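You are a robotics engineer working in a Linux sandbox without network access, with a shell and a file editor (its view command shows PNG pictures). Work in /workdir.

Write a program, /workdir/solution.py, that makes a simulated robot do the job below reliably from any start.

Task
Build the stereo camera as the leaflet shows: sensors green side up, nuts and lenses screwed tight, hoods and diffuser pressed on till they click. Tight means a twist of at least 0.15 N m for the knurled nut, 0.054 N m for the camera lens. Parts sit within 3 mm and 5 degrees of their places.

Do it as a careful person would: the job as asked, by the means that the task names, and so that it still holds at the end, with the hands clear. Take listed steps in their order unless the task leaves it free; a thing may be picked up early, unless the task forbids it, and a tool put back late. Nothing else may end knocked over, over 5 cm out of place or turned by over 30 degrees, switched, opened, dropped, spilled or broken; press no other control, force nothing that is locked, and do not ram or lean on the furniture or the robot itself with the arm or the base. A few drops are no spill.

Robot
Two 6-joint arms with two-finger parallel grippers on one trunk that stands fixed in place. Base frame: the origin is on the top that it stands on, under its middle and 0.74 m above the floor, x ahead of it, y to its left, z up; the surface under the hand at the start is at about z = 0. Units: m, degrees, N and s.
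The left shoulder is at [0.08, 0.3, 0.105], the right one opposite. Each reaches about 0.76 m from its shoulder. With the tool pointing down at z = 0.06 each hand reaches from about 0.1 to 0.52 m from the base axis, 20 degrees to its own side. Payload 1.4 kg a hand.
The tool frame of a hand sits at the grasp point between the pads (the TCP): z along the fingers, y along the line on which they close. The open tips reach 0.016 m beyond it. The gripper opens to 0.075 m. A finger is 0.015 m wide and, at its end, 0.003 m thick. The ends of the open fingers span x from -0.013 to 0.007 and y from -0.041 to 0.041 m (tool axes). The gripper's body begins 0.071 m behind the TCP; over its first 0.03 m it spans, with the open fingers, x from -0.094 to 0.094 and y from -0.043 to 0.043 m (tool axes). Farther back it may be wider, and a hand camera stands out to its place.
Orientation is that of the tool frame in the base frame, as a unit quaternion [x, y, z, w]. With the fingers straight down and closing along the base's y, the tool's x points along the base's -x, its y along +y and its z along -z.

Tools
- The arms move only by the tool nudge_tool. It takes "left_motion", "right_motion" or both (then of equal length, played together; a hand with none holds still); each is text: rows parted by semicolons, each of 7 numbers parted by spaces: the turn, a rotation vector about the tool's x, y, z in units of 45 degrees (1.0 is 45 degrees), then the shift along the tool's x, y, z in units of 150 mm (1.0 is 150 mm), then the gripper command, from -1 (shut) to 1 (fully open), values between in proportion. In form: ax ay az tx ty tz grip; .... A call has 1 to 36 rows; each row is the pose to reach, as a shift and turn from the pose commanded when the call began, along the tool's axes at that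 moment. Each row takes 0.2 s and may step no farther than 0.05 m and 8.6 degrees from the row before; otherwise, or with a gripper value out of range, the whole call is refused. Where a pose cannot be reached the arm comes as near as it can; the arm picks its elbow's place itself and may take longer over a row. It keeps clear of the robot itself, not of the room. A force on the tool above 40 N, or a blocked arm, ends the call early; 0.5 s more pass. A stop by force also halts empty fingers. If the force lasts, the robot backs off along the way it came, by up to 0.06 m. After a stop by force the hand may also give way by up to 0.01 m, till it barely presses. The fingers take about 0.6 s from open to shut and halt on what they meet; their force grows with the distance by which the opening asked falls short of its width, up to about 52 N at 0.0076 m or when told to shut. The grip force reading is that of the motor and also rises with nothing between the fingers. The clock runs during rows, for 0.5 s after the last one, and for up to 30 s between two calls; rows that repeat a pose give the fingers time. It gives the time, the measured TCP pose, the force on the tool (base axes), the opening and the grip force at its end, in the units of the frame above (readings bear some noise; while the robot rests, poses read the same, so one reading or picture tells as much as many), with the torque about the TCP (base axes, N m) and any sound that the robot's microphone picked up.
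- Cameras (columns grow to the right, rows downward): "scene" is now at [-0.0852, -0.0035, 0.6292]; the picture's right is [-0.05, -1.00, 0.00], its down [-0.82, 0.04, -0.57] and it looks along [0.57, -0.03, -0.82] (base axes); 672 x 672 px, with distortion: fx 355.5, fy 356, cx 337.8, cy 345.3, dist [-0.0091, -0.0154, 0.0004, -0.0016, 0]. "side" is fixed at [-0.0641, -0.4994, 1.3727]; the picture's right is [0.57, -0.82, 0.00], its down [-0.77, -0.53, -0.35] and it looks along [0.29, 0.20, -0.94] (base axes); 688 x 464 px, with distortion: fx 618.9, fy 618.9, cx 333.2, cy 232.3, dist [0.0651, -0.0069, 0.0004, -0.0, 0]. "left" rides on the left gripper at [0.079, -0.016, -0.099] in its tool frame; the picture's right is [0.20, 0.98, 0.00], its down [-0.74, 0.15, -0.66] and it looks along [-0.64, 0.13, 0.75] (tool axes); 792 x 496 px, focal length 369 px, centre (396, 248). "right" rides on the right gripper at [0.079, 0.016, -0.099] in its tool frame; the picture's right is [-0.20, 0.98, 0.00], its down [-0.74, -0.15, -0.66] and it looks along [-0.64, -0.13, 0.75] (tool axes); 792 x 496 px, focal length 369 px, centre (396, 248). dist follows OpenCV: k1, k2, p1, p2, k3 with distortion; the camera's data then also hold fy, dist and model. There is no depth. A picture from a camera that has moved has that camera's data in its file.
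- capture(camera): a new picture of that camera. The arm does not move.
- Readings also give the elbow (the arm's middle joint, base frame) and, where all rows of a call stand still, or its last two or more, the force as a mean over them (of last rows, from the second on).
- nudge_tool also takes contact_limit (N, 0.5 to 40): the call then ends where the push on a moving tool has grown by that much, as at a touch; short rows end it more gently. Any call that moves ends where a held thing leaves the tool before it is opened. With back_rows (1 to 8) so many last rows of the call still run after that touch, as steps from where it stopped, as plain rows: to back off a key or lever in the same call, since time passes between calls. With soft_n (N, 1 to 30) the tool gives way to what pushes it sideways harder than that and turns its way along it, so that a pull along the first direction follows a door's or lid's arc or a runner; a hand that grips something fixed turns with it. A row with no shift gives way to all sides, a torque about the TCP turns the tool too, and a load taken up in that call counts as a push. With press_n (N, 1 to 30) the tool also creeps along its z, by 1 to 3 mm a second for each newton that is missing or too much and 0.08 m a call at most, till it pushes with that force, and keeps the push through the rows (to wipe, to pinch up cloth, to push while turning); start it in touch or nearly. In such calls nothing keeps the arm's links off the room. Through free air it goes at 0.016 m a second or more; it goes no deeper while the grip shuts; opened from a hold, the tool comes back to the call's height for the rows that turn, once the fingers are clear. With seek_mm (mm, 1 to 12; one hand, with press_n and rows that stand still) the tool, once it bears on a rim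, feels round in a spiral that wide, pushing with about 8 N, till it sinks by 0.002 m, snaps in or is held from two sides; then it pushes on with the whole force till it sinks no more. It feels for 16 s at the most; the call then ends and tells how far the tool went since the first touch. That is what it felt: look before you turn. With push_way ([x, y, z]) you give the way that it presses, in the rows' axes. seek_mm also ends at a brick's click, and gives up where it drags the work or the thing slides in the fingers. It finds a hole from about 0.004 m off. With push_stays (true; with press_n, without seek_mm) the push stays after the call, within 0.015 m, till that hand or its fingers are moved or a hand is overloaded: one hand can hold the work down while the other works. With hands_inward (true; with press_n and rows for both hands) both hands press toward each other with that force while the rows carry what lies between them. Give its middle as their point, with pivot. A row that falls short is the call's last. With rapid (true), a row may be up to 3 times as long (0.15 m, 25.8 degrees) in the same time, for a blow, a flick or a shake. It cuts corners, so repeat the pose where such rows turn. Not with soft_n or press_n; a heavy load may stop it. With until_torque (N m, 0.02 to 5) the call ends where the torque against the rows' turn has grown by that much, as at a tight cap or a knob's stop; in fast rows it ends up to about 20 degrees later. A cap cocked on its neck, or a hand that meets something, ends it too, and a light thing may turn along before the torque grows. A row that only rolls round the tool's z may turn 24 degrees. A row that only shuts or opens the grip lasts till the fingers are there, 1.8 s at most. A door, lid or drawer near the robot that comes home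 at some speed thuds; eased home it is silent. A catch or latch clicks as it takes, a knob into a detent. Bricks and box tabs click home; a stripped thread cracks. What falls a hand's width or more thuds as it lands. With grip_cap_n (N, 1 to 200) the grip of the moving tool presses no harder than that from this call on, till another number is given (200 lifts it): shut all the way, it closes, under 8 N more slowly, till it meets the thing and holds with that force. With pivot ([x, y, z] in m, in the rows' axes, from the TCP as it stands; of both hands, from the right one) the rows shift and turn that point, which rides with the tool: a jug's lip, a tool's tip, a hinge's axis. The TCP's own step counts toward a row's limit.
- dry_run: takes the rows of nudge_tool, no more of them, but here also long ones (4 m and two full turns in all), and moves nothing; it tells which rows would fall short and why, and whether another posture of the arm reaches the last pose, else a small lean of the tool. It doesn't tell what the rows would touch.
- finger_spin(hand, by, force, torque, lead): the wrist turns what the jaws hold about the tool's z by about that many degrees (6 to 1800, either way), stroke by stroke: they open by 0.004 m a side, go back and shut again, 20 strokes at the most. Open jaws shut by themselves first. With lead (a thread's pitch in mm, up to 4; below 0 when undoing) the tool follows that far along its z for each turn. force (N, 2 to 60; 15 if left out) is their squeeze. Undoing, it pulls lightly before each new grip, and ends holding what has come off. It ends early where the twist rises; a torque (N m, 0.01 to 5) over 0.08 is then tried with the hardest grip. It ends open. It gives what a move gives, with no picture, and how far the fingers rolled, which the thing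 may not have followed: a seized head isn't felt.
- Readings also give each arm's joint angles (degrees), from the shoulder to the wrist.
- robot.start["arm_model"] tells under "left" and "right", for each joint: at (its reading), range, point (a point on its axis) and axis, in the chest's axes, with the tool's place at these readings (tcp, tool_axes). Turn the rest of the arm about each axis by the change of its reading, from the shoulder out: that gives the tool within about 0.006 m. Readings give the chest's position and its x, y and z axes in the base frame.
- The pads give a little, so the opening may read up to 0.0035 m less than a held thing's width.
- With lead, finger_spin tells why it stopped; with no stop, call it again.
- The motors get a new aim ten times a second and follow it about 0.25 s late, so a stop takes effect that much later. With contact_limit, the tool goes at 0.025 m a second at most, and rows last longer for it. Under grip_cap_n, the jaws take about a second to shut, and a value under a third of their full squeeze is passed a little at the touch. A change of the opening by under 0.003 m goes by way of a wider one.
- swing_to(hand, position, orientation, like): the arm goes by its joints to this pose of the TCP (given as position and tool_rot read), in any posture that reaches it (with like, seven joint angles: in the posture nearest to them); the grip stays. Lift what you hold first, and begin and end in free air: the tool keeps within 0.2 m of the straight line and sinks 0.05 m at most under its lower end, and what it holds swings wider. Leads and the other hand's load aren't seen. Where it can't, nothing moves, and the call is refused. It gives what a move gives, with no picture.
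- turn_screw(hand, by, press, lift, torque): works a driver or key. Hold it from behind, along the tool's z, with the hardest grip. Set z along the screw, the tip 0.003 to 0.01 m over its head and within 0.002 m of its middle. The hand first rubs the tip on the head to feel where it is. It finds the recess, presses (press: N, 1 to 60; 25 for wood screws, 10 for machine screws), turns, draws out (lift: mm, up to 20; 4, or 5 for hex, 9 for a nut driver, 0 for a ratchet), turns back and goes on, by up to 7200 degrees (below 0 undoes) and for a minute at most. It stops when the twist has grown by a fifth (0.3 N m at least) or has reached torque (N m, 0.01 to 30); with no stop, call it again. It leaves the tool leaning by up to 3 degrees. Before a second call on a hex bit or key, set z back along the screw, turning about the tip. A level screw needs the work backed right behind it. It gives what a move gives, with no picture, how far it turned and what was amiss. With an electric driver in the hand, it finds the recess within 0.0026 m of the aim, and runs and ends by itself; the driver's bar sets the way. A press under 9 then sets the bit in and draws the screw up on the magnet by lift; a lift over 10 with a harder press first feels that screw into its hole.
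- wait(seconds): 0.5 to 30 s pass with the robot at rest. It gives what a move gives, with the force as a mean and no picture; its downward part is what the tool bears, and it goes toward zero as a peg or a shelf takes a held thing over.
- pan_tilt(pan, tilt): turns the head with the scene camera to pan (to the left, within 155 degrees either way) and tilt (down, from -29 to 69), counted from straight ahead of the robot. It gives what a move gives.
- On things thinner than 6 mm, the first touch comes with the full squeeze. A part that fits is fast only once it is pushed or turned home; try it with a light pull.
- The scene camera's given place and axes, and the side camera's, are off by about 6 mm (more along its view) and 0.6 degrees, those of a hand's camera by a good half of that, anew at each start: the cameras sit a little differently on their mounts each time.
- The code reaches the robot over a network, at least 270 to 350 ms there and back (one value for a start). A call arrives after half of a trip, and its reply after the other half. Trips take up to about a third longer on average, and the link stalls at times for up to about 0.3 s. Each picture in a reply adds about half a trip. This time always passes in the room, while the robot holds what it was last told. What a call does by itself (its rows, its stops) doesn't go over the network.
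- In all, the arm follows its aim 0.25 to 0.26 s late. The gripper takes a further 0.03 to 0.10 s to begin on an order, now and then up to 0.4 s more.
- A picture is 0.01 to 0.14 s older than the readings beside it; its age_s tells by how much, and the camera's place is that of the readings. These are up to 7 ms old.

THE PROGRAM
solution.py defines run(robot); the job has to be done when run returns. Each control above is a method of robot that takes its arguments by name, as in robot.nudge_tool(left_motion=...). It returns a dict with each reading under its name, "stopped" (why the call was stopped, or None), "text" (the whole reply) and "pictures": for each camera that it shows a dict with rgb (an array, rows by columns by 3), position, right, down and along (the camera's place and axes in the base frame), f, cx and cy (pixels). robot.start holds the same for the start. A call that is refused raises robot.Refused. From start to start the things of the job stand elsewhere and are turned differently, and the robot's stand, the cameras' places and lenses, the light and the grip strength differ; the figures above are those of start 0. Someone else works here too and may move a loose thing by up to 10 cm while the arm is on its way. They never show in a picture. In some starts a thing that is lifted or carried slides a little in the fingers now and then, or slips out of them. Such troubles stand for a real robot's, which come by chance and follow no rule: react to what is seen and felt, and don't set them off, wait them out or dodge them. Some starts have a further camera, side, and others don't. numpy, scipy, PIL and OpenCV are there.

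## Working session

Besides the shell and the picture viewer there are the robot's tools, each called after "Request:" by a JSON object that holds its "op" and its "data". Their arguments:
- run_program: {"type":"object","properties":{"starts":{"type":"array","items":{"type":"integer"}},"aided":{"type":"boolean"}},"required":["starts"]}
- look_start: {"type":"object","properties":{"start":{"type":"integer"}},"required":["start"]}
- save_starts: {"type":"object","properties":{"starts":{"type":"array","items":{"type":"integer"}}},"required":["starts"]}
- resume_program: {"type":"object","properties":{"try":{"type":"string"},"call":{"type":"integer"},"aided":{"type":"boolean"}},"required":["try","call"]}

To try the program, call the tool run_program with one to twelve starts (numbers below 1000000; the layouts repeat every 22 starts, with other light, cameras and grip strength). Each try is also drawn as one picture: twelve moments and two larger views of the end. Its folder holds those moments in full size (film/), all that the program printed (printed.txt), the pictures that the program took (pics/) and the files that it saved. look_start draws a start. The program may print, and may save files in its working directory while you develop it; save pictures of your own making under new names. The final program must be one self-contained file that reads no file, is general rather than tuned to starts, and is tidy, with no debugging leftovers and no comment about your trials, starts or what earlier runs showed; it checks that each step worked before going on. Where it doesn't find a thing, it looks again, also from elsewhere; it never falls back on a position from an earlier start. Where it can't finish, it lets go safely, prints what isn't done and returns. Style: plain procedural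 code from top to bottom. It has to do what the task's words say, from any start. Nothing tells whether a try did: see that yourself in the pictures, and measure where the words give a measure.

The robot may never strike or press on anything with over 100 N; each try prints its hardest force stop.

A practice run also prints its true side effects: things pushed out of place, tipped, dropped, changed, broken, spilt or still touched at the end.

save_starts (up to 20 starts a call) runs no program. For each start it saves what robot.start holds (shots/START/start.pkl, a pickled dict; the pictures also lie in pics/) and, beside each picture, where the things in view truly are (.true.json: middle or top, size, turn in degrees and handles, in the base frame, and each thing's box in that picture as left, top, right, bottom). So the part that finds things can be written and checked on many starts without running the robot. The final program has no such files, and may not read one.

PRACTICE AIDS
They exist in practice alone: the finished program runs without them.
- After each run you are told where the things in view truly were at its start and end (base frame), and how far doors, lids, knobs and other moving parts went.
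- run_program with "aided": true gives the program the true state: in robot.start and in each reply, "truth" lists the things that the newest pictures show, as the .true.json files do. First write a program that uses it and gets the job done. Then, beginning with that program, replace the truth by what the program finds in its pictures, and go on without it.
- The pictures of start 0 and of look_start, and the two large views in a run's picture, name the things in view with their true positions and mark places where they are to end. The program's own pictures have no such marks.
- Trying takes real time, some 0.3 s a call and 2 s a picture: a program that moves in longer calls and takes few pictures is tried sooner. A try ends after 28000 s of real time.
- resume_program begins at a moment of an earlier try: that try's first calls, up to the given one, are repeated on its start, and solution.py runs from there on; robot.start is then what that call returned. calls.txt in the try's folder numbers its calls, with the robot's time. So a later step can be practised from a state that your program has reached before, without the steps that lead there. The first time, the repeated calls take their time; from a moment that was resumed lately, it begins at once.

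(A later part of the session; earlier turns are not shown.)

```bash
cd /workdir; cat src/e_views.py src/f_detect.py
```

```text
# ---------------------------------------------------------------- pictures and calibration

def given_pose(picture):
    axes = np.c_[picture["right"], picture["down"], picture["along"]]
    return frame(Rotation.from_matrix(axes).as_matrix(), 1000 * np.array(picture["position"]))


def camera_motion(shot):
    """Where a shot's camera stood, and how that moves with each of its errors (shift, turn)."""
    owner = shot.owner
    if owner.hand is None:
        T = shot.given @ twist(owner.error)
        axes, centre = T[:3, :3].T, T[:3, 3]
        return T, np.block([[axes, 0 * axes], [np.cross(centre, axes), axes]])
    tool, points, axes = true_chain(owner, shot.q, shot.load)
    joints, unit = np.c_[np.cross(points, axes), axes], np.eye(3)
    return tool @ owner.mount, np.block([[joints], [joints[1:5] * shot.load[:, None]], [unit, 0 * unit],
                                         [np.cross(arm_base(owner.hand), unit), unit]])


def refresh(view):
    """Brings a view up to date with the calibration."""
    place_camera(view, camera_motion(view.shot)[0])
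    if view.shot.owner.hand:
        view.tool = view.pose @ inverse(view.shot.owner.mount)
        view.covered = gripper_mask(view, view.tool, view.opening)
    return view


def look(world, owner):
    """Takes a picture with an arm's camera or with the head's."""
    name = owner.hand or "scene"
    picture = world.robot.capture(camera=name)["pictures"][name]
    rgb, f, centre = picture["rgb"], picture["f"], np.array([picture["cx"], picture["cy"]]) - 0.5
    if "dist" in picture:
        lens = [np.array([[f, 0, centre[0]], [0, fy, centre[1]], [0, 0, 1]]) for fy in (picture["fy"], f)]
        rgb = cv2.undistort(rgb, lens[0], np.array(picture["dist"]), None, lens[1])
    shot = Record(owner=owner, given=given_pose(picture), f=f, centre=centre)
    view = Record(shot=shot, rgb=rgb, f=f, centre=centre, covered=np.zeros(rgb.shape[:2], bool), tones=tones_of(rgb),
                  joints={hand: joints_for(hand, arm.reading) for hand, arm in world.arms.items()},
                  smooth=cv2.GaussianBlur(np.sqrt(rgb.astype(np.float32) + 8) * 16, (0, 0), 0.7))
    if owner.hand:
        shot.q = joints_for(owner.hand, shot.given @ inverse(owner.given_mount))
        shot.load = gravity_load(owner.hand, shot.q)
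        view.opening = owner.opening
    return refresh(view)


def add_sighting(world, view, thing, T):
    """Records that a thing on the table shows as if it stood at T."""
    points = np.array([[0, 0, 0.7 * thing.kind.height]])
    if "plate" in thing.kind.name:
        points = visible_edges(view, thing.kind.shape, T)[0]
        points = points[np.argsort(points[:, 0])[np.linspace(0, len(points) - 1, 6).astype(int)]]
    for point, pixel in zip(points, project(view, apply(T, points))[0]):
        world.sightings.append(Record(shot=view.shot, spot=thing.spot, point=point, pixel=pixel))


def calibrate(world, rounds=3):
    """Finds the errors of arms and head, and the things' places, that best explain all sightings."""
    seen = world.sightings
    owners = [*world.arms.values(), world.head]
    spots = list({id(s.spot): s.spot for s in seen}.values())
    shots = {id(s.shot): s.shot for s in seen}
    sizes = [len(o.error) for o in owners] + [3] * len(spots)
    columns = {id(item): np.arange(end - size, end)
               for item, size, end in zip(owners + spots, sizes, np.cumsum(sizes))}
    prior = np.concatenate([o.sigma for o in owners] + [(200, 200, 0.5)] * len(spots)) ** -2.0
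    f = np.array([s.shot.f for s in seen])
    measured = np.array([s.pixel - s.shot.centre for s in seen]) / f[:, None]
    for number in range(rounds):
        cameras = {key: camera_motion(shot) for key, shot in shots.items()}
        C = np.array([cameras[id(s.shot)][0] for s in seen])
        X = np.array([apply(s.spot.pose, s.point) for s in seen])
        moves = np.zeros((len(seen), 3, len(prior)))
        for s, x, move in zip(seen, X, moves):
            motion, arm = cameras[id(s.shot)][1], x - s.spot.pose[:3, 3]
            skew = np.array([[0, -x[2], x[1]], [x[2], 0, -x[0]], [-x[1], x[0], 0]])
            move[:, columns[id(s.shot.owner)]] = skew @ motion[:, 3:].T - motion[:, :3].T
            move[:2, columns[id(s.spot)]] = (1, 0, -arm[1]), (0, 1, arm[0])
        local = np.einsum("nji,nj->ni", C[:, :3, :3], X - C[:, :3, 3])
        moves = np.einsum("nji,njk->nik", C[:, :3, :3], moves)
        expected = local[:, :2] / local[:, 2:]
        noise = np.hypot(0.0025, 0.4 / local[:, 2:])
        misfit = (measured - expected) / noise
        J = (moves[:, :2] - expected[:, :, None] * moves[:, 2:]) / (local[:, 2:] * noise)[:, :, None]
        weights = np.repeat(1 / (1 + (length(misfit) / (2 * 2 ** (rounds - 1 - number))) ** 2), 2)
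        J, errors = J.reshape(-1, len(prior)), np.concatenate([o.error for o in owners] + [np.zeros(3 * len(spots))])
        step = np.linalg.solve(J.T @ (J * weights[:, None]) + np.diag(prior),
                               J.T @ (weights * misfit.ravel()) - prior * errors)
        for owner in owners:
            owner.error = owner.error + step[columns[id(owner)]]
        for spot in spots:
            dx, dy, dyaw = step[columns[id(spot)]]
            spot.pose = pose(dx, dy) @ spot.pose @ pose(yaw=dyaw)
    return length(misfit)


def calibrate_mount(arm, view):
    """Finds the camera's place on the hand from the fingers' outline; False if that is not clear."""
    sigma = (3, 3, 3, 0.3 * DEG, 0.3 * DEG, 0.3 * DEG)
    fits = [fit_edges(view, lambda T: finger_edges(view, view.opening, T),
                      twist([*depth * view.pose[:3, 2], 0, 0, 0]) @ view.tool, sigma, search=25)
            for depth in (-6, 0, 6)]
    tool, support, _ = max(fits, key=lambda fit: fit[1])
    if support > 0.7:
        arm.mount = inverse(tool) @ view.pose
    return support > 0.7


def new_world(robot):
    start = robot.start
    world = Record(robot=robot, things=[], sightings=[], arms={}, leaflet=None, seen=new_map(), bare=new_map(),
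                   to_do=[(step, place) for step in STEPS for place in step.places], surveyed=False, placed=False, clicks=0, failed=[],
                   work_kind=KINDS["back plate"], work_yaw=0.0,
                   head=Record(hand=None, error=np.zeros(6), sigma=np.r_[5, 5, 8, np.full(3, 0.6 * DEG)]))
    for hand in SIDE:
        world.arms[hand] = Record(hand=hand, error=np.zeros(16), sigma=ARM_ERROR, grip=1.0, load=None)
    note(world, start)
    for hand, arm in world.arms.items():
        arm.command = arm.reading
        arm.mount = arm.given_mount = inverse(arm.reading) @ given_pose(start["pictures"][hand])
    return world


# ---------------------------------------------------------------- finding things in pictures

CELL, MAP_CORNER, MAP_SIZE = 2.0, np.array([-400.0, -950.0]), (700, 950)
LEAFLET = np.array([(0, -210, 0), (0, 210, 0), (149, 210, 257), (149, -210, 257),
                    (185, -210, 0), (185, 210, 0)], float)


def tones_of(rgb):
    """Brightness, redness and greenness of each pixel against those of the blue table top."""
    logs = np.log(cv2.GaussianBlur(rgb.astype(np.float32), (0, 0), 0.7) + 8)
    tones = logs @ np.float32([[1 / 3, 1, -0.5], [1 / 3, 0, 1], [1 / 3, -1, -0.5]])
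    bright, red, green = tones[::4, ::4].reshape(-1, 3).T
    bluish = (bright > 3.9) & (red < -0.12) & (red > -0.6) & (green > 0) & (green < -0.4 * red)
    if bluish.sum() < 200:
        return tones - np.float32([4.85, -0.28, 0.06])
    return tones - np.median(np.c_[bright, red, green][bluish], axis=0).astype(np.float32)


def likeness(tones, colour):
    best = 0
    for ranges in COLOURS[colour]:
        low, high = np.float32(ranges[::2]), np.float32(ranges[1::2])
        off = [(channel - np.clip(channel, a, b)) / np.float32(soft)
               for channel, a, b, soft in zip(cv2.split(tones), low, high, (0.15, 0.06, 0.035))]
        best = np.maximum(best, cv2.exp(-np.minimum(off[0] ** 2 + off[1] ** 2 + off[2] ** 2, 20)))
    return best


def to_cells(xy):
    return (np.asarray(xy)[..., :2] - MAP_CORNER) / CELL


def from_above(view, image, z=0.0, step=1):
    """An image of a view laid out on the map (every step-th cell), as if all it shows were at the height z."""
    lens = np.array([[view.f, 0, view.centre[0]], [0, view.f, view.centre[1]], [0, 0, 1]])
    plane = np.array([[CELL * step, 0, MAP_CORNER[0]], [0, CELL * step, MAP_CORNER[1]], [0, 0, z], [0, 0, 1]])
    H = lens @ view.inverse[:3] @ plane
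    columns, rows = MAP_SIZE[0] // step, MAP_SIZE[1] // step
    laid = cv2.warpPerspective(np.float32(image), H, (columns, rows), flags=cv2.INTER_LINEAR | cv2.WARP_INVERSE_MAP)
    depth = np.float32(H[2, 0] * np.arange(columns)) + np.float32(H[2, 1] * np.arange(rows)[:, None] + H[2, 2])
    return laid * ((depth > 30) & (depth < 3.2 * (view.pose[2, 3] - z)))


def fill_hull(image, pixels, value):
    corners = np.round(np.clip(pixels, -5000, 5000) * 8).astype(np.int32)
    cv2.fillConvexPoly(image, cv2.convexHull(corners), value, shift=3)


def rim(e, z, grow=0.0):
    """The corners of a solid's cross-section at the height z."""
    angles = np.arange(16) * np.pi / 8
    unit = [(-1, -1), (1, -1), (1, 1), (-1, 1)] if e.kind == "box" else np.c_[np.cos(angles), np.sin(angles)]
    return np.c_[np.multiply(unit, (e.a + grow, e.b + grow)) + (e.x, e.y), np.full(len(unit), z)]


def corners_of(e, grow=0.0):
    return np.vstack([rim(e, e.z0, grow), rim(e, e.z1, grow)])


def painted(view, shape, T, size):
    """The shape's silhouette in a square view, and the part of it that has each colour."""
    names = [ANY, *COLOURS]
    labels, eye = np.zeros((size, size), np.uint8), apply(inverse(T), view.pose[:3, 3])
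    for e in sorted(shape, key=lambda e: e.z1 * np.sign(eye[2])):
        if e.z1 > e.z0:
            fill_hull(labels, project(view, apply(T, corners_of(e)))[0], 1 + names.index(e.side))
        if eye[2] > e.z1:
            fill_hull(labels, project(view, apply(T, rim(e, e.z1)))[0], 1 + names.index(e.top))
    return labels > 0, {names[k - 1]: labels == k for k in np.unique(labels) if k > 1}


def match_colours(view, kind, poses, reach):
    """Of the poses, each shifted by up to reach, the one that best fits the colours; and how well."""
    middle = apply(poses[0], (0, 0, kind.shape[0].z1 / 2))
    scale = max(1.1, kind.radius / 40)
    half, slide = int((np.hypot(kind.radius, kind.height * 0.75) + 8) / scale), int(np.ceil(reach / scale))
    along = middle - view.pose[:3, 3]
    right = np.cross(view.pose[:3, 1], along)
    axes = np.array([v / length(v) for v in (right, np.cross(along, right), along)]).T
    patch = Record(f=length(along) / scale, centre=np.full(2, float(half)))
    place_camera(patch, frame(axes, view.pose[:3, 3]))
    grid = np.dstack([*np.meshgrid(*[np.arange(-half - slide, half + slide + 1) / patch.f] * 2)])
    source = project(view, apply(patch.pose, 100 * np.dstack([grid, np.ones(grid.shape[:2])])))[0].astype(np.float32)
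    tones = cv2.remap(view.tones, source, None, cv2.INTER_LINEAR)
    seen = cv2.remap(np.uint8(~view.covered), source, None, cv2.INTER_NEAREST) > 0
    maps = {colour: np.where(seen, likeness(tones, colour), np.float32(0.5))
            for colour in {"table", "wood"} | {c for e in kind.shape for c in (e.top, e.side) if c}}
    ground = np.maximum(maps["table"], maps["wood"] * (1.0 if kind.rest else 0.5))

    def share(likely, mask):
        return cv2.matchTemplate(likely, np.float32(mask / mask.sum()), cv2.TM_CCORR)

    best = 0.0, poses[0]
    for T in poses:
        silhouette, colours = painted(patch, kind.shape, T, 2 * half + 1)
        away = cv2.distanceTransform(np.uint8(~silhouette), cv2.DIST_L2, 3)
        weights = {colour: np.sqrt(mask.sum()) for colour, mask in colours.items()}
        score = sum(weights[c] * share(maps[c], colours[c]) for c in colours) / sum(weights.values())
        score = score * share(ground, (away > 1.5) & (away < 5))
        row, column = np.unravel_index(score.argmax(), score.shape)
        if score.max() > best[0]:
            moved = on_level(patch, patch.centre + (column - slide, row - slide), middle[2]) - middle
            best = score.max(), pose(*moved) @ T
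    return best


def seeds_of(view, kind):
    """Places within reach where the picture has a blob of the kind's colour and size, with table round it."""
    for colour in {kind.colour, "table"} - set(view.likely):
        view.likely[colour] = likeness(view.tones, colour) * ~view.covered
    step = 2 if kind.radius < 50 else 5
    blob, ground = (from_above(view, view.likely[colour], kind.rest + 0.7 * kind.shape[0].z1, step)
                    for colour in (kind.colour, "table"))
    size = int(1.9 * kind.radius / CELL / step) | 1
    near = cv2.GaussianBlur(cv2.blur(blob, (size, size)), (0, 0), size / 6)
    wide = 2 * size + 9
    peaks = ((near == cv2.dilate(near, np.ones((size // 2 | 1,) * 2))) & (near > 0.12)
             & (cv2.blur(ground, (wide, wide)) > 0.25) & (near > 1.5 * cv2.blur(blob, (wide, wide))))
    seeds = np.argwhere(peaks)[:, ::-1] * step * CELL + MAP_CORNER
    return [seed for seed in seeds if min(length(seed - arm_base(hand)[:2]) for hand in SIDE) < 830]


def table_sigma(kind, place=4.0, height=0.5):
    """How far a thing that stands on the table may be from where it is expected."""
    return place, place, height, 0.3 * DEG, 0.3 * DEG, 4 * DEG if kind.period else 1e-3


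def detect(view, kinds, around=None):
    """The things of these kinds that a view shows, best first; around = (place, distance) limits the search."""
    found, view.likely = [], {}
    for kind in kinds:
        yaws = np.arange(0, kind.period or 0.01, min(4.5 / kind.radius, 15 * DEG) if kind.radius < 50 else 4 * DEG)
        for seed in seeds_of(view, kind):
            if around is None or length(seed - around[0][:2]) < around[1]:
                colours, T = match_colours(view, kind, [pose(*seed, kind.rest, yaw) for yaw in yaws],
                                           5 + 0.3 * kind.radius)
                if colours > 0.4:
                    T, edges, _ = fit_shape(view, kind.shape, T, table_sigma(kind), reaches=(3, 2, 1.5))
                    found.append(Record(kind=kind, pose=T, colours=colours, edges=edges,
                                        score=0.7 * colours + 0.3 * edges, thing=None,
                                        grain=length(T[:3, 3] - view.pose[:3, 3]) / view.f))
    kept = []
    for one in sorted(found, key=lambda one: -one.score):
        if not any(overlap(one.kind, one.pose, other.kind, other.pose) for other in kept):
            kept.append(one)
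    return kept


def overlap(kind, T, other, U):
    """Whether the bodies of two things at T and U would lie in each other."""
    if other.radius > kind.radius:
        return overlap(other, U, kind, T)
    x, y, _ = np.abs(apply(inverse(T), U[:3, 3]))
    return np.hypot(max(0, x - kind.shape[0].a + kind.width / 2), y) < 0.45 * (kind.width + other.width)


def find_leaflet(views):
    """The pose of the leaflet's foot, from the paper that the views show and the table before it."""
    def on_face(across, up):
        return np.array([(u * 0.5, a, u * 0.866) for a in across for u in up])

    across, up = np.linspace(-195, 195, 9), np.linspace(12, 285, 7)
    face, foot = on_face(across, up), on_face(across, [0]) - (15, 0, 0)
    beside = np.vstack([on_face((-225, 225), up[2:]), on_face(across, [312])])
    layers = []
    for view in views:
        paper = cv2.morphologyEx(likeness(view.tones, "paper"), cv2.MORPH_CLOSE, np.ones((9, 9)))
        table = likeness(view.tones, "table")
        layers.append([cv2.GaussianBlur(layer * ~view.covered, (0, 0), 2)
                       for layer in (2 * paper - 1 - table, 2 * table - 1 - paper, 0.3 - paper)])

    def best_of(xs, ys, yaws):
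        best, places = (-np.inf,), np.array([(x, y, 0) for x in xs for y in ys], np.float32)
        for yaw in yaws:
            score, turned = 0, pose(yaw=yaw)
            for view, images in zip(views, layers):
                to_eye = view.pose[:3, 3] - places - apply(turned, face.mean(0))
                facing = to_eye @ apply(turned, (-0.866, 0, 0.5)) / length(to_eye)
                for image, points, weight in zip(images, (face, foot, beside), (1, 2, 1.5)):
                    pixels = np.float32(project(view, places[:, None] + apply(turned, points))[0])
                    score = score + weight * np.maximum(facing, 0) * cv2.remap(image, pixels, None, cv2.INTER_LINEAR).sum(1)
            best = max(best, (score.max(), *places[score.argmax(), :2], yaw))
        return best[1:]

    x, y, yaw = best_of(np.arange(100, 900, 25), np.arange(-700, 700, 25), np.arange(-130, 131, 6) * DEG)
    for step in (8, 3):
        steps = np.arange(-4, 5) * step
        x, y, yaw = best_of(x + steps, y + steps, yaw + steps * 0.2 * DEG)
    return pose(x, y, 0, yaw)


def fill_solid(view, mask, corners):
    """Marks where a convex solid shows, as far as it lies before the camera."""
    pixels, depth = project(view, corners)
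    if depth.min() <= 25 < depth.max():
        pixels, depth = project(view, np.linspace(corners[:, None], corners[None], 12).reshape(-1, 3))
    if depth.max() > 25:
        fill_hull(mask, pixels[depth > 25], 1)


def cover(world, view):
    """Marks the pixels of a view where the robot or the leaflet is in the way."""
    mask = np.uint8(view.covered)
    balls = [robot_balls(hand, q)[:8 if hand == view.shot.owner.hand else None] for hand, q in view.joints.items()]
    solids = [ball[:3] + (ball[3] + 4) * BALL for ball in np.vstack([MAST, *balls])]
    solids += [corners_of(foot, 5) for foot in ARM_FEET]
    if world.leaflet is not None:
        solids.append(apply(world.leaflet, LEAFLET * (1, 1.03, 1.03)))
    for corners in solids:
        fill_solid(view, mask, corners)
    view.covered = mask > 0
    return view


BALL = np.array([p / length(p) for p in np.mgrid[-1:2, -1:2, -1:2].reshape(3, -1).T if p.any()])
```

```bash
cd /workdir; cat src/g_space.py src/h_survey.py
```

```text
# ---------------------------------------------------------------- room to move

CRUISE = 60.0  # whatever lies loose on the table is lower than this
TALL = 150.0  # the height assumed for large unknown things
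OUTWARD = (40, 20, 0, -20, -40)  # bearings for a folded arm, in degrees


def finger_cloud():
    """Points on the +y finger and its carriage, counted from its pad."""
    points = []
    for z in (TIP, 12.8, 6, 0, -6, -12.6, -20, -28, -35, -50, -71):
        back = np.interp(-z, (-TIP, -12.8, 35, 50), (0, -6.6, -49, -94))
        thickness = np.interp(-z, (-TIP, 12.6, 50), (2.7, 7.5, 27))
        points += [(x, y, z) for x in np.linspace(back, 6.4, 3 + int(-back / 11)) for y in (0, thickness)]
    return np.array(points)


FINGER_CLOUD = finger_cloud()
HAND_BODY = np.mgrid[-94:6:4j, -43:43:3j, -95:-71:2j].reshape(3, -1).T
HAND_CAMERA = np.mgrid[-12:12:3j, -12:12:3j, -22:0:2j].reshape(3, -1).T


def hand_points(arm, opening, load=None):
    """Points on a hand and on what it holds, in the tool's frame."""
    points = [(FINGER_CLOUD + (0, opening / 2, 0)) * (1, side, 1) for side in (-1, 1)]
    points += [HAND_BODY, apply(arm.mount, HAND_CAMERA)]
    if load:
        points.append(apply(load.pose, outline(load.kind.shape, np.array([1e3, 0, 1e3]), 14)[:, :3]))
    return np.vstack(points)


def new_map(dtype=bool):
    return np.zeros(MAP_SIZE[::-1], dtype)


def map_at(image, points):
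    column, row = np.clip(np.round(to_cells(points)).astype(int), 0, np.array(MAP_SIZE) - 1).T
    return image[row, column]


def map_points(mask, step=1):
    return np.argwhere(mask[::step, ::step])[:, ::-1] * step * CELL + MAP_CORNER


def widened(image, margin):
    return cv2.dilate(image, cv2.getStructuringElement(cv2.MORPH_ELLIPSE, (2 * int(margin / CELL) + 1,) * 2))


def map_table(world, view):
    """Adds to the maps of where the table has been in view, and where it was bare."""
    seen = from_above(view, ~view.covered) > 0.9
    world.seen |= seen
    world.bare |= seen & (from_above(view, likeness(view.tones, "table")) > 0.5)


def map_room(world):
    """Finds the table top in the maps, and the planes that bound the leaflet and the wall behind it."""
    patches = cv2.morphologyEx(np.uint8(world.bare), cv2.MORPH_OPEN, np.ones((15, 15)))
    _, labels, stats, _ = cv2.connectedComponentsWithStats(patches)
    corners = cv2.boxPoints(cv2.minAreaRect(np.float32(map_points(labels == 1 + stats[1:, cv2.CC_STAT_AREA].argmax()))))
    outward = [np.r_[a - b, 0] / length(a - b) for a, b in zip(corners, np.roll(corners, 1, axis=0))]
    outward = max(outward, key=lambda way: way @ world.leaflet[:3, 0])
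    top = new_map(np.uint8)
    fill_hull(top, to_cells(corners), 1)
    world.table = top > 0
    faces = np.array([(-0.866, 0, 0.5, 0), (0.99, 0, 0.139, -183), (0, 1, 0, -210), (0, -1, 0, -210), (0, 0, 1, -257)])
    world.solids = [faces @ inverse(world.leaflet), np.array([[*-outward, (corners @ outward[:2]).max() + 10]])]


def heights_of(placed):
    """A map of the heights of shapes, each given with its pose."""
    heights = new_map(np.float32)
    tops = [apply(T, rim(e, e.z1)) for shape, T in placed for e in shape if e.z1 > e.z0]
    for top in sorted(tops, key=lambda top: top[0, 2]):
        fill_hull(heights, to_cells(top), float(top[:, 2].mean()))
    return heights


def obstacles(world, without=None, idle=False):
    """What is in the way: height maps with a tight and a wide margin, and a map of unknown things.

    With idle, each arm reckons with the other one as folded up.
    """
    fixed = [(ARM_FEET + [rod(0, 0, 0, 20, 60, ANY)], pose())]
    known = heights_of(fixed + [(thing.kind.shape, thing.spot.pose) for thing in world.things])
    explained = np.uint8(known > 0)
    fill_hull(explained, to_cells(apply(world.leaflet, LEAFLET)), 1)
    unknown = world.table & world.seen & ~world.bare
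    tall = cv2.morphologyEx(np.uint8(unknown & (widened(explained, 24) == 0)), cv2.MORPH_OPEN, np.ones((41, 41)))
    if without:
        known = heights_of(fixed + [(thing.kind.shape, thing.spot.pose) for thing in world.things if thing is not without])
    heights = np.maximum(known, TALL * np.float32(tall))
    return Record(tight=widened(heights, 2), wide=widened(heights, 14), solids=world.solids,
                  clutter=world.table & ~world.bare & (widened(explained, 6) == 0),
                  others={hand: np.vstack([MAST, robot_balls(other.hand, other.rest if idle else
                                                             joints_for(other.hand, other.reading))])
                          for hand, other in zip(world.arms, list(world.arms.values())[::-1])})


def intrusion(space, arm, q, points, tight=False):
    """How deep the arm at these readings, with these points on its hand, reaches into anything."""
    heights, floor, margin = (space.tight, -1, 6) if tight else (space.wide, CRUISE, 18)
    hand = apply(true_chain(arm, q, gravity_load(arm.hand, q))[0], points)
    links = arm_balls(arm.hand, q)
    balls = np.vstack([np.c_[hand, np.zeros(len(hand))], links[4:]])
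    tops = map_at(heights, balls)
    depths = [np.maximum(tops + (-0.5 if tight else 10), floor) - balls[:, 2] + balls[:, 3]]
    depths += [margin + balls[:, 3] - (balls[:, :3] @ faces[:, :3].T + faces[:, 3]).max(1) for faces in space.solids]
    for some, others in ((balls[::-3], space.others[arm.hand] + (0, 0, 0, margin)), (balls[:len(hand):3], links[:8] + (0, 0, 0, margin - 6))):
        depths.append(some[:, 3:] + others[:, 3] - length(some[:, None, :3] - others[:, :3]))
    return max(depth.max() for depth in depths)


def ladder(space, arm, T, points, way=UP):
    """Poses from T out along a way, leaned where the arm is short, till the hand is clear of everything."""
    poses = []
    for distance in np.arange(0, 200, 10):
        U = within_reach(arm, pose(*distance * way) @ T)
        if U is None:
            break
        poses.append(U)
        if intrusion(space, arm, joints_at(arm, U), points) <= 0:
            break
    return poses


def rise(world, space, arm, way=UP):
    """Lifts the hand till it is clear of everything."""
    points = hand_points(arm, arm.opening, arm.load)
    poses = ladder(space, arm, true_pose(arm, arm.command), points, way)
    if len(poses) > 1:
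        follow(world, arm, poses[1:])


def by_joints(hand, stations):
    """Joint angles in small steps from station to station, without the first."""
    out = []
    for a, b in zip(stations, stations[1:]):
        fine = [chain(hand, q)[0] for q in np.linspace(a, b, 9)]
        distance, turned = np.max([apart(A, B) for A, B in zip(fine, fine[1:])], axis=0) * 8
        out += list(np.linspace(a, b, 2 + int(max(distance / 34, turned / (7 * DEG))))[1:])
    return out


def tucked(bearing, spread=0):
    return np.r_[bearing, DEG * np.array([spread - 20, 20 - 1.5 * spread, -8, 0, 0])]


def detours(hand, start, goal):
    """Stations to pass between two sets of joint angles, the shortest detours first."""
    def drawn_in(q, share, roll):
        return np.r_[q[:5] + share * (tucked(q[0]) - q)[:5], roll]

    yield []
    for lift in DEG * np.array([3, 7, 14]):
        yield [q - (0, lift, 0, 0, 0, 0) for q in (start, goal)]
    for share in (0.3, 0.6, 1.0):
        for first, second in ((start[5], goal[5]), (0, 0)):
            yield [drawn_in(start, share, first), drawn_in(goal, share, second)]
    random = np.random.default_rng(0)
    for _ in range(30):
        yield [drawn_in(q, random.uniform(0, 1), random.uniform(-1.6, 1.6)) + random.normal(0, 10 * DEG, 6)
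               for q in (start, goal)]


def routes(space, arm, goal, points):
    """Free ways to the goal's joint angles; last come those that lack the wide margin next to their ends."""
    start, narrow = joints_for(arm.hand, arm.command), []
    for stations in detours(arm.hand, start, goal):
        if any(slack(q) < 0 for q in stations):
            continue
        way = by_joints(arm.hand, [start, *stations, goal])
        depths = np.array([intrusion(space, arm, q, points) for q in way])
        free = np.flatnonzero(depths <= 2)
        if len(free) == len(way):
            yield way
        elif len(free) and free[-1] - free[0] + 1 == len(free):
            narrow.append((np.clip(depths, 0, 40).sum(), way))
    yield from (way for _, way in sorted(narrow, key=lambda choice: choice[0])[:4])


def travel(world, space, arm, goal, opening=None):
    """Takes the hand up and over to the goal's joint angles."""
    rise(world, space, arm)
    for way in routes(space, arm, goal, hand_points(arm, max(arm.opening, opening or 0), arm.load)):
        commands = [chain(arm.hand, q)[0] for q in way]
        if len(way) < 3 or admitted(world, arm, commands):
            if not play(world, arm, commands, opening):
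                raise Setback("the arm was stopped on its way")
            return
    raise Setback("no free way was found")


def tuck(world, arm, bearings=OUTWARD):
    """Folds an arm up, turned outward as far as there is room."""
    space, points = obstacles(world), hand_points(arm, arm.opening, arm.load)
    postures = [tucked(SIDE[arm.hand] * bearing * DEG, spread) for spread in (0, 15, 30) for bearing in bearings]
    arm.rest = min(postures, key=lambda q: max(0, intrusion(space, arm, q, points)))
    if np.abs(joints_for(arm.hand, arm.command) - arm.rest).max() > 3 * DEG:
        travel(world, space, arm, arm.rest)


# ---------------------------------------------------------------- keeping track of the things

def known(world, kind):
    """The things of a kind, the most trusted first."""
    return sorted((thing for thing in world.things if thing.kind.name == kind.name), key=lambda thing: -thing.trust)


def forget(world, things):
    world.things = [thing for thing in world.things if not any(thing is other for other in things)]


def grounded(view, kind, T):
    """The upright pose on the table at which a thing shows where it does at T."""
    height = 0.7 * kind.shape[0].z1
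    x, y, _ = on_level(view, project(view, apply(T, (0, 0, height)))[0], kind.rest + height)
    return pose(x, y, kind.rest, yaw_of(T))


def facing_like(kind, T, yaw):
    """Of the poses that are alike for this kind, the one nearest to a yaw."""
    lack = wrap(yaw - yaw_of(T))
    return T @ pose(yaw=lack - (wrap(lack, kind.period) if kind.period else 0))


def pair_up(world, view, found, doubt):
    """Pairs detections with known things that lie within doubt of them and agree on a common shift."""
    pairs = [(one, thing, (grounded(view, one.kind, one.pose) - thing.spot.pose)[:2, 3])
             for one in found for thing in known(world, one.kind) if one.thing is None and thing.shot is not view.shot]
    pairs = [pair for pair in pairs if length(pair[2]) < doubt + 3 * pair[0].grain]
    if not pairs:
        return
    shifts = np.array([shift for _, _, shift in pairs])
    agreement = np.exp(-(length(shifts[:, None] - shifts) / (8 + doubt / 4)) ** 2)
    agreement = agreement[(agreement.sum(1) - length(shifts) / (4 * doubt)).argmax()]
    for k in np.argsort(-agreement):
        one, thing, _ = pairs[k]
        if agreement[k] > 0.1 and one.thing is None and thing.shot is not view.shot:
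            one.thing, thing.shot = thing, view.shot
            one.pose = facing_like(one.kind, one.pose, yaw_of(thing.spot.pose))
            add_sighting(world, view, thing, one.pose)
    before = view.pose
    calibrate(world)
    place_camera(view, camera_motion(view.shot)[0])
    for one in found:
        one.pose = view.pose @ inverse(before) @ one.pose


def take_note(world, view, one):
    """Lets a detection improve the thing that it shows, or enter as a new thing in place of its rivals."""
    T, trust, thing = grounded(view, one.kind, one.pose), one.score - 0.1 * one.grain, one.thing
    if thing and length((T - thing.spot.pose)[:2, 3]) < 3 + 2 * one.grain:
        if trust > thing.trust and one.kind.radius < 50:
            thing.spot.pose = pose(*thing.spot.pose[:3, 3], yaw_of(T))
        thing.trust = max(thing.trust, trust)
        return
    rivals = [other for other in world.things if other is thing or overlap(one.kind, T, other.kind, other.spot.pose)
              or (other.kind.name == one.kind.name and one.kind.radius > 50)]
    if all(trust > other.trust or other.kind.name == one.kind.name for other in rivals):
        forget(world, rivals)
        world.things.append(Record(kind=one.kind, spot=Record(pose=T), trust=trust, shot=view.shot))
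        add_sighting(world, view, world.things[-1], one.pose)


def find_plate(world, view, kind, doubt):
    """Detections of a plate: followed from where it is known to be, or else looked for afresh."""
    def fitted(poses, share):
        for T in poses:
            pixels, depth = project(view, apply(T, np.linspace((-120, 0, 5), (120, 0, 5), 13)))
            if np.mean(in_picture(view, pixels) & (depth > 50)) > share:
                T, support, _ = fit_shape(view, kind.shape, T, (6, 6, 3, DEG, DEG, 3 * DEG),
                                          search=int(doubt), reaches=(6, 4, 3, 2, 1.5))
                if support > 0.62:
                    return [Record(kind=kind, pose=T, score=support, thing=None, grain=depth.mean() / view.f)]
        return []

    last = [thing.spot.pose for thing in known(world, kind)]
    return fitted(last, 0.35) or fitted([facing_like(kind, one.pose, yaw_of(last[0]) if last else world.work_yaw)
                                         for one in detect(view, [kind]) if one.colours > 0.45], 0.6)


def shows_table(view, thing):
    """Whether a view shows bare table where the thing should stand."""
    body = thing.kind.shape[0]
    pixels, depth = project(view, apply(thing.spot.pose, rim(body, (body.z0 + body.z1) / 2, -2)))
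    return (depth.min() > 50 and in_picture(view, pixels).all()
            and likeness(cv2.remap(view.tones, np.float32(pixels[None]), None, cv2.INTER_LINEAR), "table").mean() > 0.85)


def on_work(world, view, one):
    """Whether a detection is only a part that is built in already."""
    middle = apply(one.pose, [(0, 0, one.kind.height / 2)])
    return any(hidden(work.kind.shape, apply(inverse(work.spot.pose), view.pose[:3, 3]),
                      apply(inverse(work.spot.pose), middle), 2)[0] for work in known(world, world.work_kind))


def observe(world, view, around=None, doubts=(12,)):
    """Brings things, calibration and maps up to date with a view.

    doubts tell how far off the view may be at first. False if it shows too little to go by.
    """
    kinds = list({step.kind.name: step.kind for step, _ in world.to_do}.values())
    if any(arm.load for arm in world.arms.values()):
        kinds = []
    found = [one for one in detect(cover(world, view), [kind for kind in kinds if kind.radius < 50], around)
             if one.score > 0.55 and not on_work(world, view, one)]
    for doubt in doubts:
        pair_up(world, view, found, doubt)
    if doubts[0] > 12 and view.shot.owner.hand and sum(one.thing is not None for one in found) < 2:
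        return False
    for kind in [world.work_kind] + [kind for kind in kinds if kind.radius > 50]:
        found += find_plate(world, view, kind, 12)
    pair_up(world, view, found, 12)
    for one in found:
        take_note(world, view, one)
    forget(world, [thing for thing in world.things if thing.shot is not view.shot and shows_table(view, thing)])
    map_table(world, view)
    return True


def look_round(world, afresh=False):
    """Surveys the table with the head's camera; afresh also finds the leaflet and the wall anew."""
    views = []
    for pan in (0, 50, -50):
        note(world, world.robot.pan_tilt(pan=pan, tilt=58))
        views.append(look(world, world.head))
    if afresh:
        world.leaflet = None
        world.leaflet = find_leaflet([cover(world, view) for view in views])
    for view in views:
        observe(world, refresh(view), doubts=(35, 12) if afresh else (12,))
    if afresh:
        map_room(world)


def viewpoint(space, arm, view, targets, taken):
    """Free joint angles, unlike those taken, from which the hand's camera sees many targets; and which."""
    random, points, choices = np.random.default_rng(len(taken)), hand_points(arm, 75), []
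    for _ in range(600):
        bearing, radius, z, roll, pitch = random.uniform((-2.3, 130, 95, -1.7, 0), (2.3, 560, 170, 1.7, 0.6))
        x, y, _ = arm_base(arm.hand) + radius * about(2, bearing)[:, 0]
        T = leaned(arm.hand, tool_down(x, y, z, bearing + roll), pitch * random.integers(2))
        q = joints_for(arm.hand, T)
        if slack(q) > 8 * DEG:
            place_camera(view, T @ arm.mount)
            pixels, depth = project(view, targets)
            worth = in_picture(view, pixels) * (depth > 60) * np.minimum(1, 280 / depth) ** 2
            novelty = min([1.2] + [length((q - other) * (1, 1, 1, 1, 1, 0.6)) for other in taken])
            choices.append((np.sqrt(worth.sum()) * novelty, T, worth > 0.4))
    for _, T, in_view in sorted(choices, key=lambda choice: -choice[0]):
        q = joints_at(arm, T)
        if slack(q) > 0 and intrusion(space, arm, q, points) <= 0:
            return q, in_view
    raise Setback("no place to look from")


def calibrate_arm(world, arm):
    """Looks at the things from several sides, to learn where the hand and its camera truly are."""
    set_opening(world, arm, 75)
    view, taken, good, mounted = look(world, arm), [], 0, False
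    while good < 5 and len(taken) < 9:
        targets = np.vstack([apply(thing.spot.pose, [(x, 0, 10)]) for thing in world.things
                             for x in ((-100, 0, 100) if thing.kind.radius > 50 else (0,))])
        space = obstacles(world)
        taken.append(viewpoint(space, arm, view, targets, taken)[0])
        with suppress(Setback):
            travel(world, space, arm, taken[-1])
        view = look(world, arm)
        mounted = mounted or calibrate_mount(arm, view)
        good += observe(world, refresh(view), doubts=((70, 30, 12), (35, 12), (20, 12))[min(good, 2)])
    tuck(world, arm)


def survey(world):
    """Finds the things and what stands round them, and calibrates head and arms."""
    look_round(world, afresh=True)
    for arm in world.arms.values():
        tuck(world, arm)
    look_round(world, afresh=True)
    for arm in world.arms.values():
        calibrate_arm(world, arm)
    world.seen, world.bare = new_map(), new_map()
    look_round(world, afresh=True)
    world.surveyed = True


def search(world, kind):
    """Looks for a kind of thing till one is known: with the head, then with the hands into every corner."""
    for bearings in (OUTWARD, OUTWARD[::-1], OUTWARD):
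        for arm in world.arms.values():
            tuck(world, arm, bearings)
        look_round(world)
        if known(world, kind):
            return
    unsure = map_points(cv2.morphologyEx(np.uint8(obstacles(world).clutter), cv2.MORPH_OPEN, np.ones((5, 5))), 5)
    targets = np.vstack([np.c_[unsure, np.full(len(unsure), 10)], *[thing.spot.pose[:3, 3] for thing in world.things]])
    for arm in [arm for arm in world.arms.values() if not arm.load] * 2:
        view, taken = look(world, arm), []
        for _ in range(4):
            space = obstacles(world)
            q, in_view = viewpoint(space, arm, view, targets, taken)
            targets, taken = targets[~in_view], taken + [q]
            travel(world, space, arm, q, 75)
            view = look(world, arm)
            observe(world, view)
            if known(world, kind):
                return
        tuck(world, arm)
    raise Setback(f"no {kind.name} was found")
```

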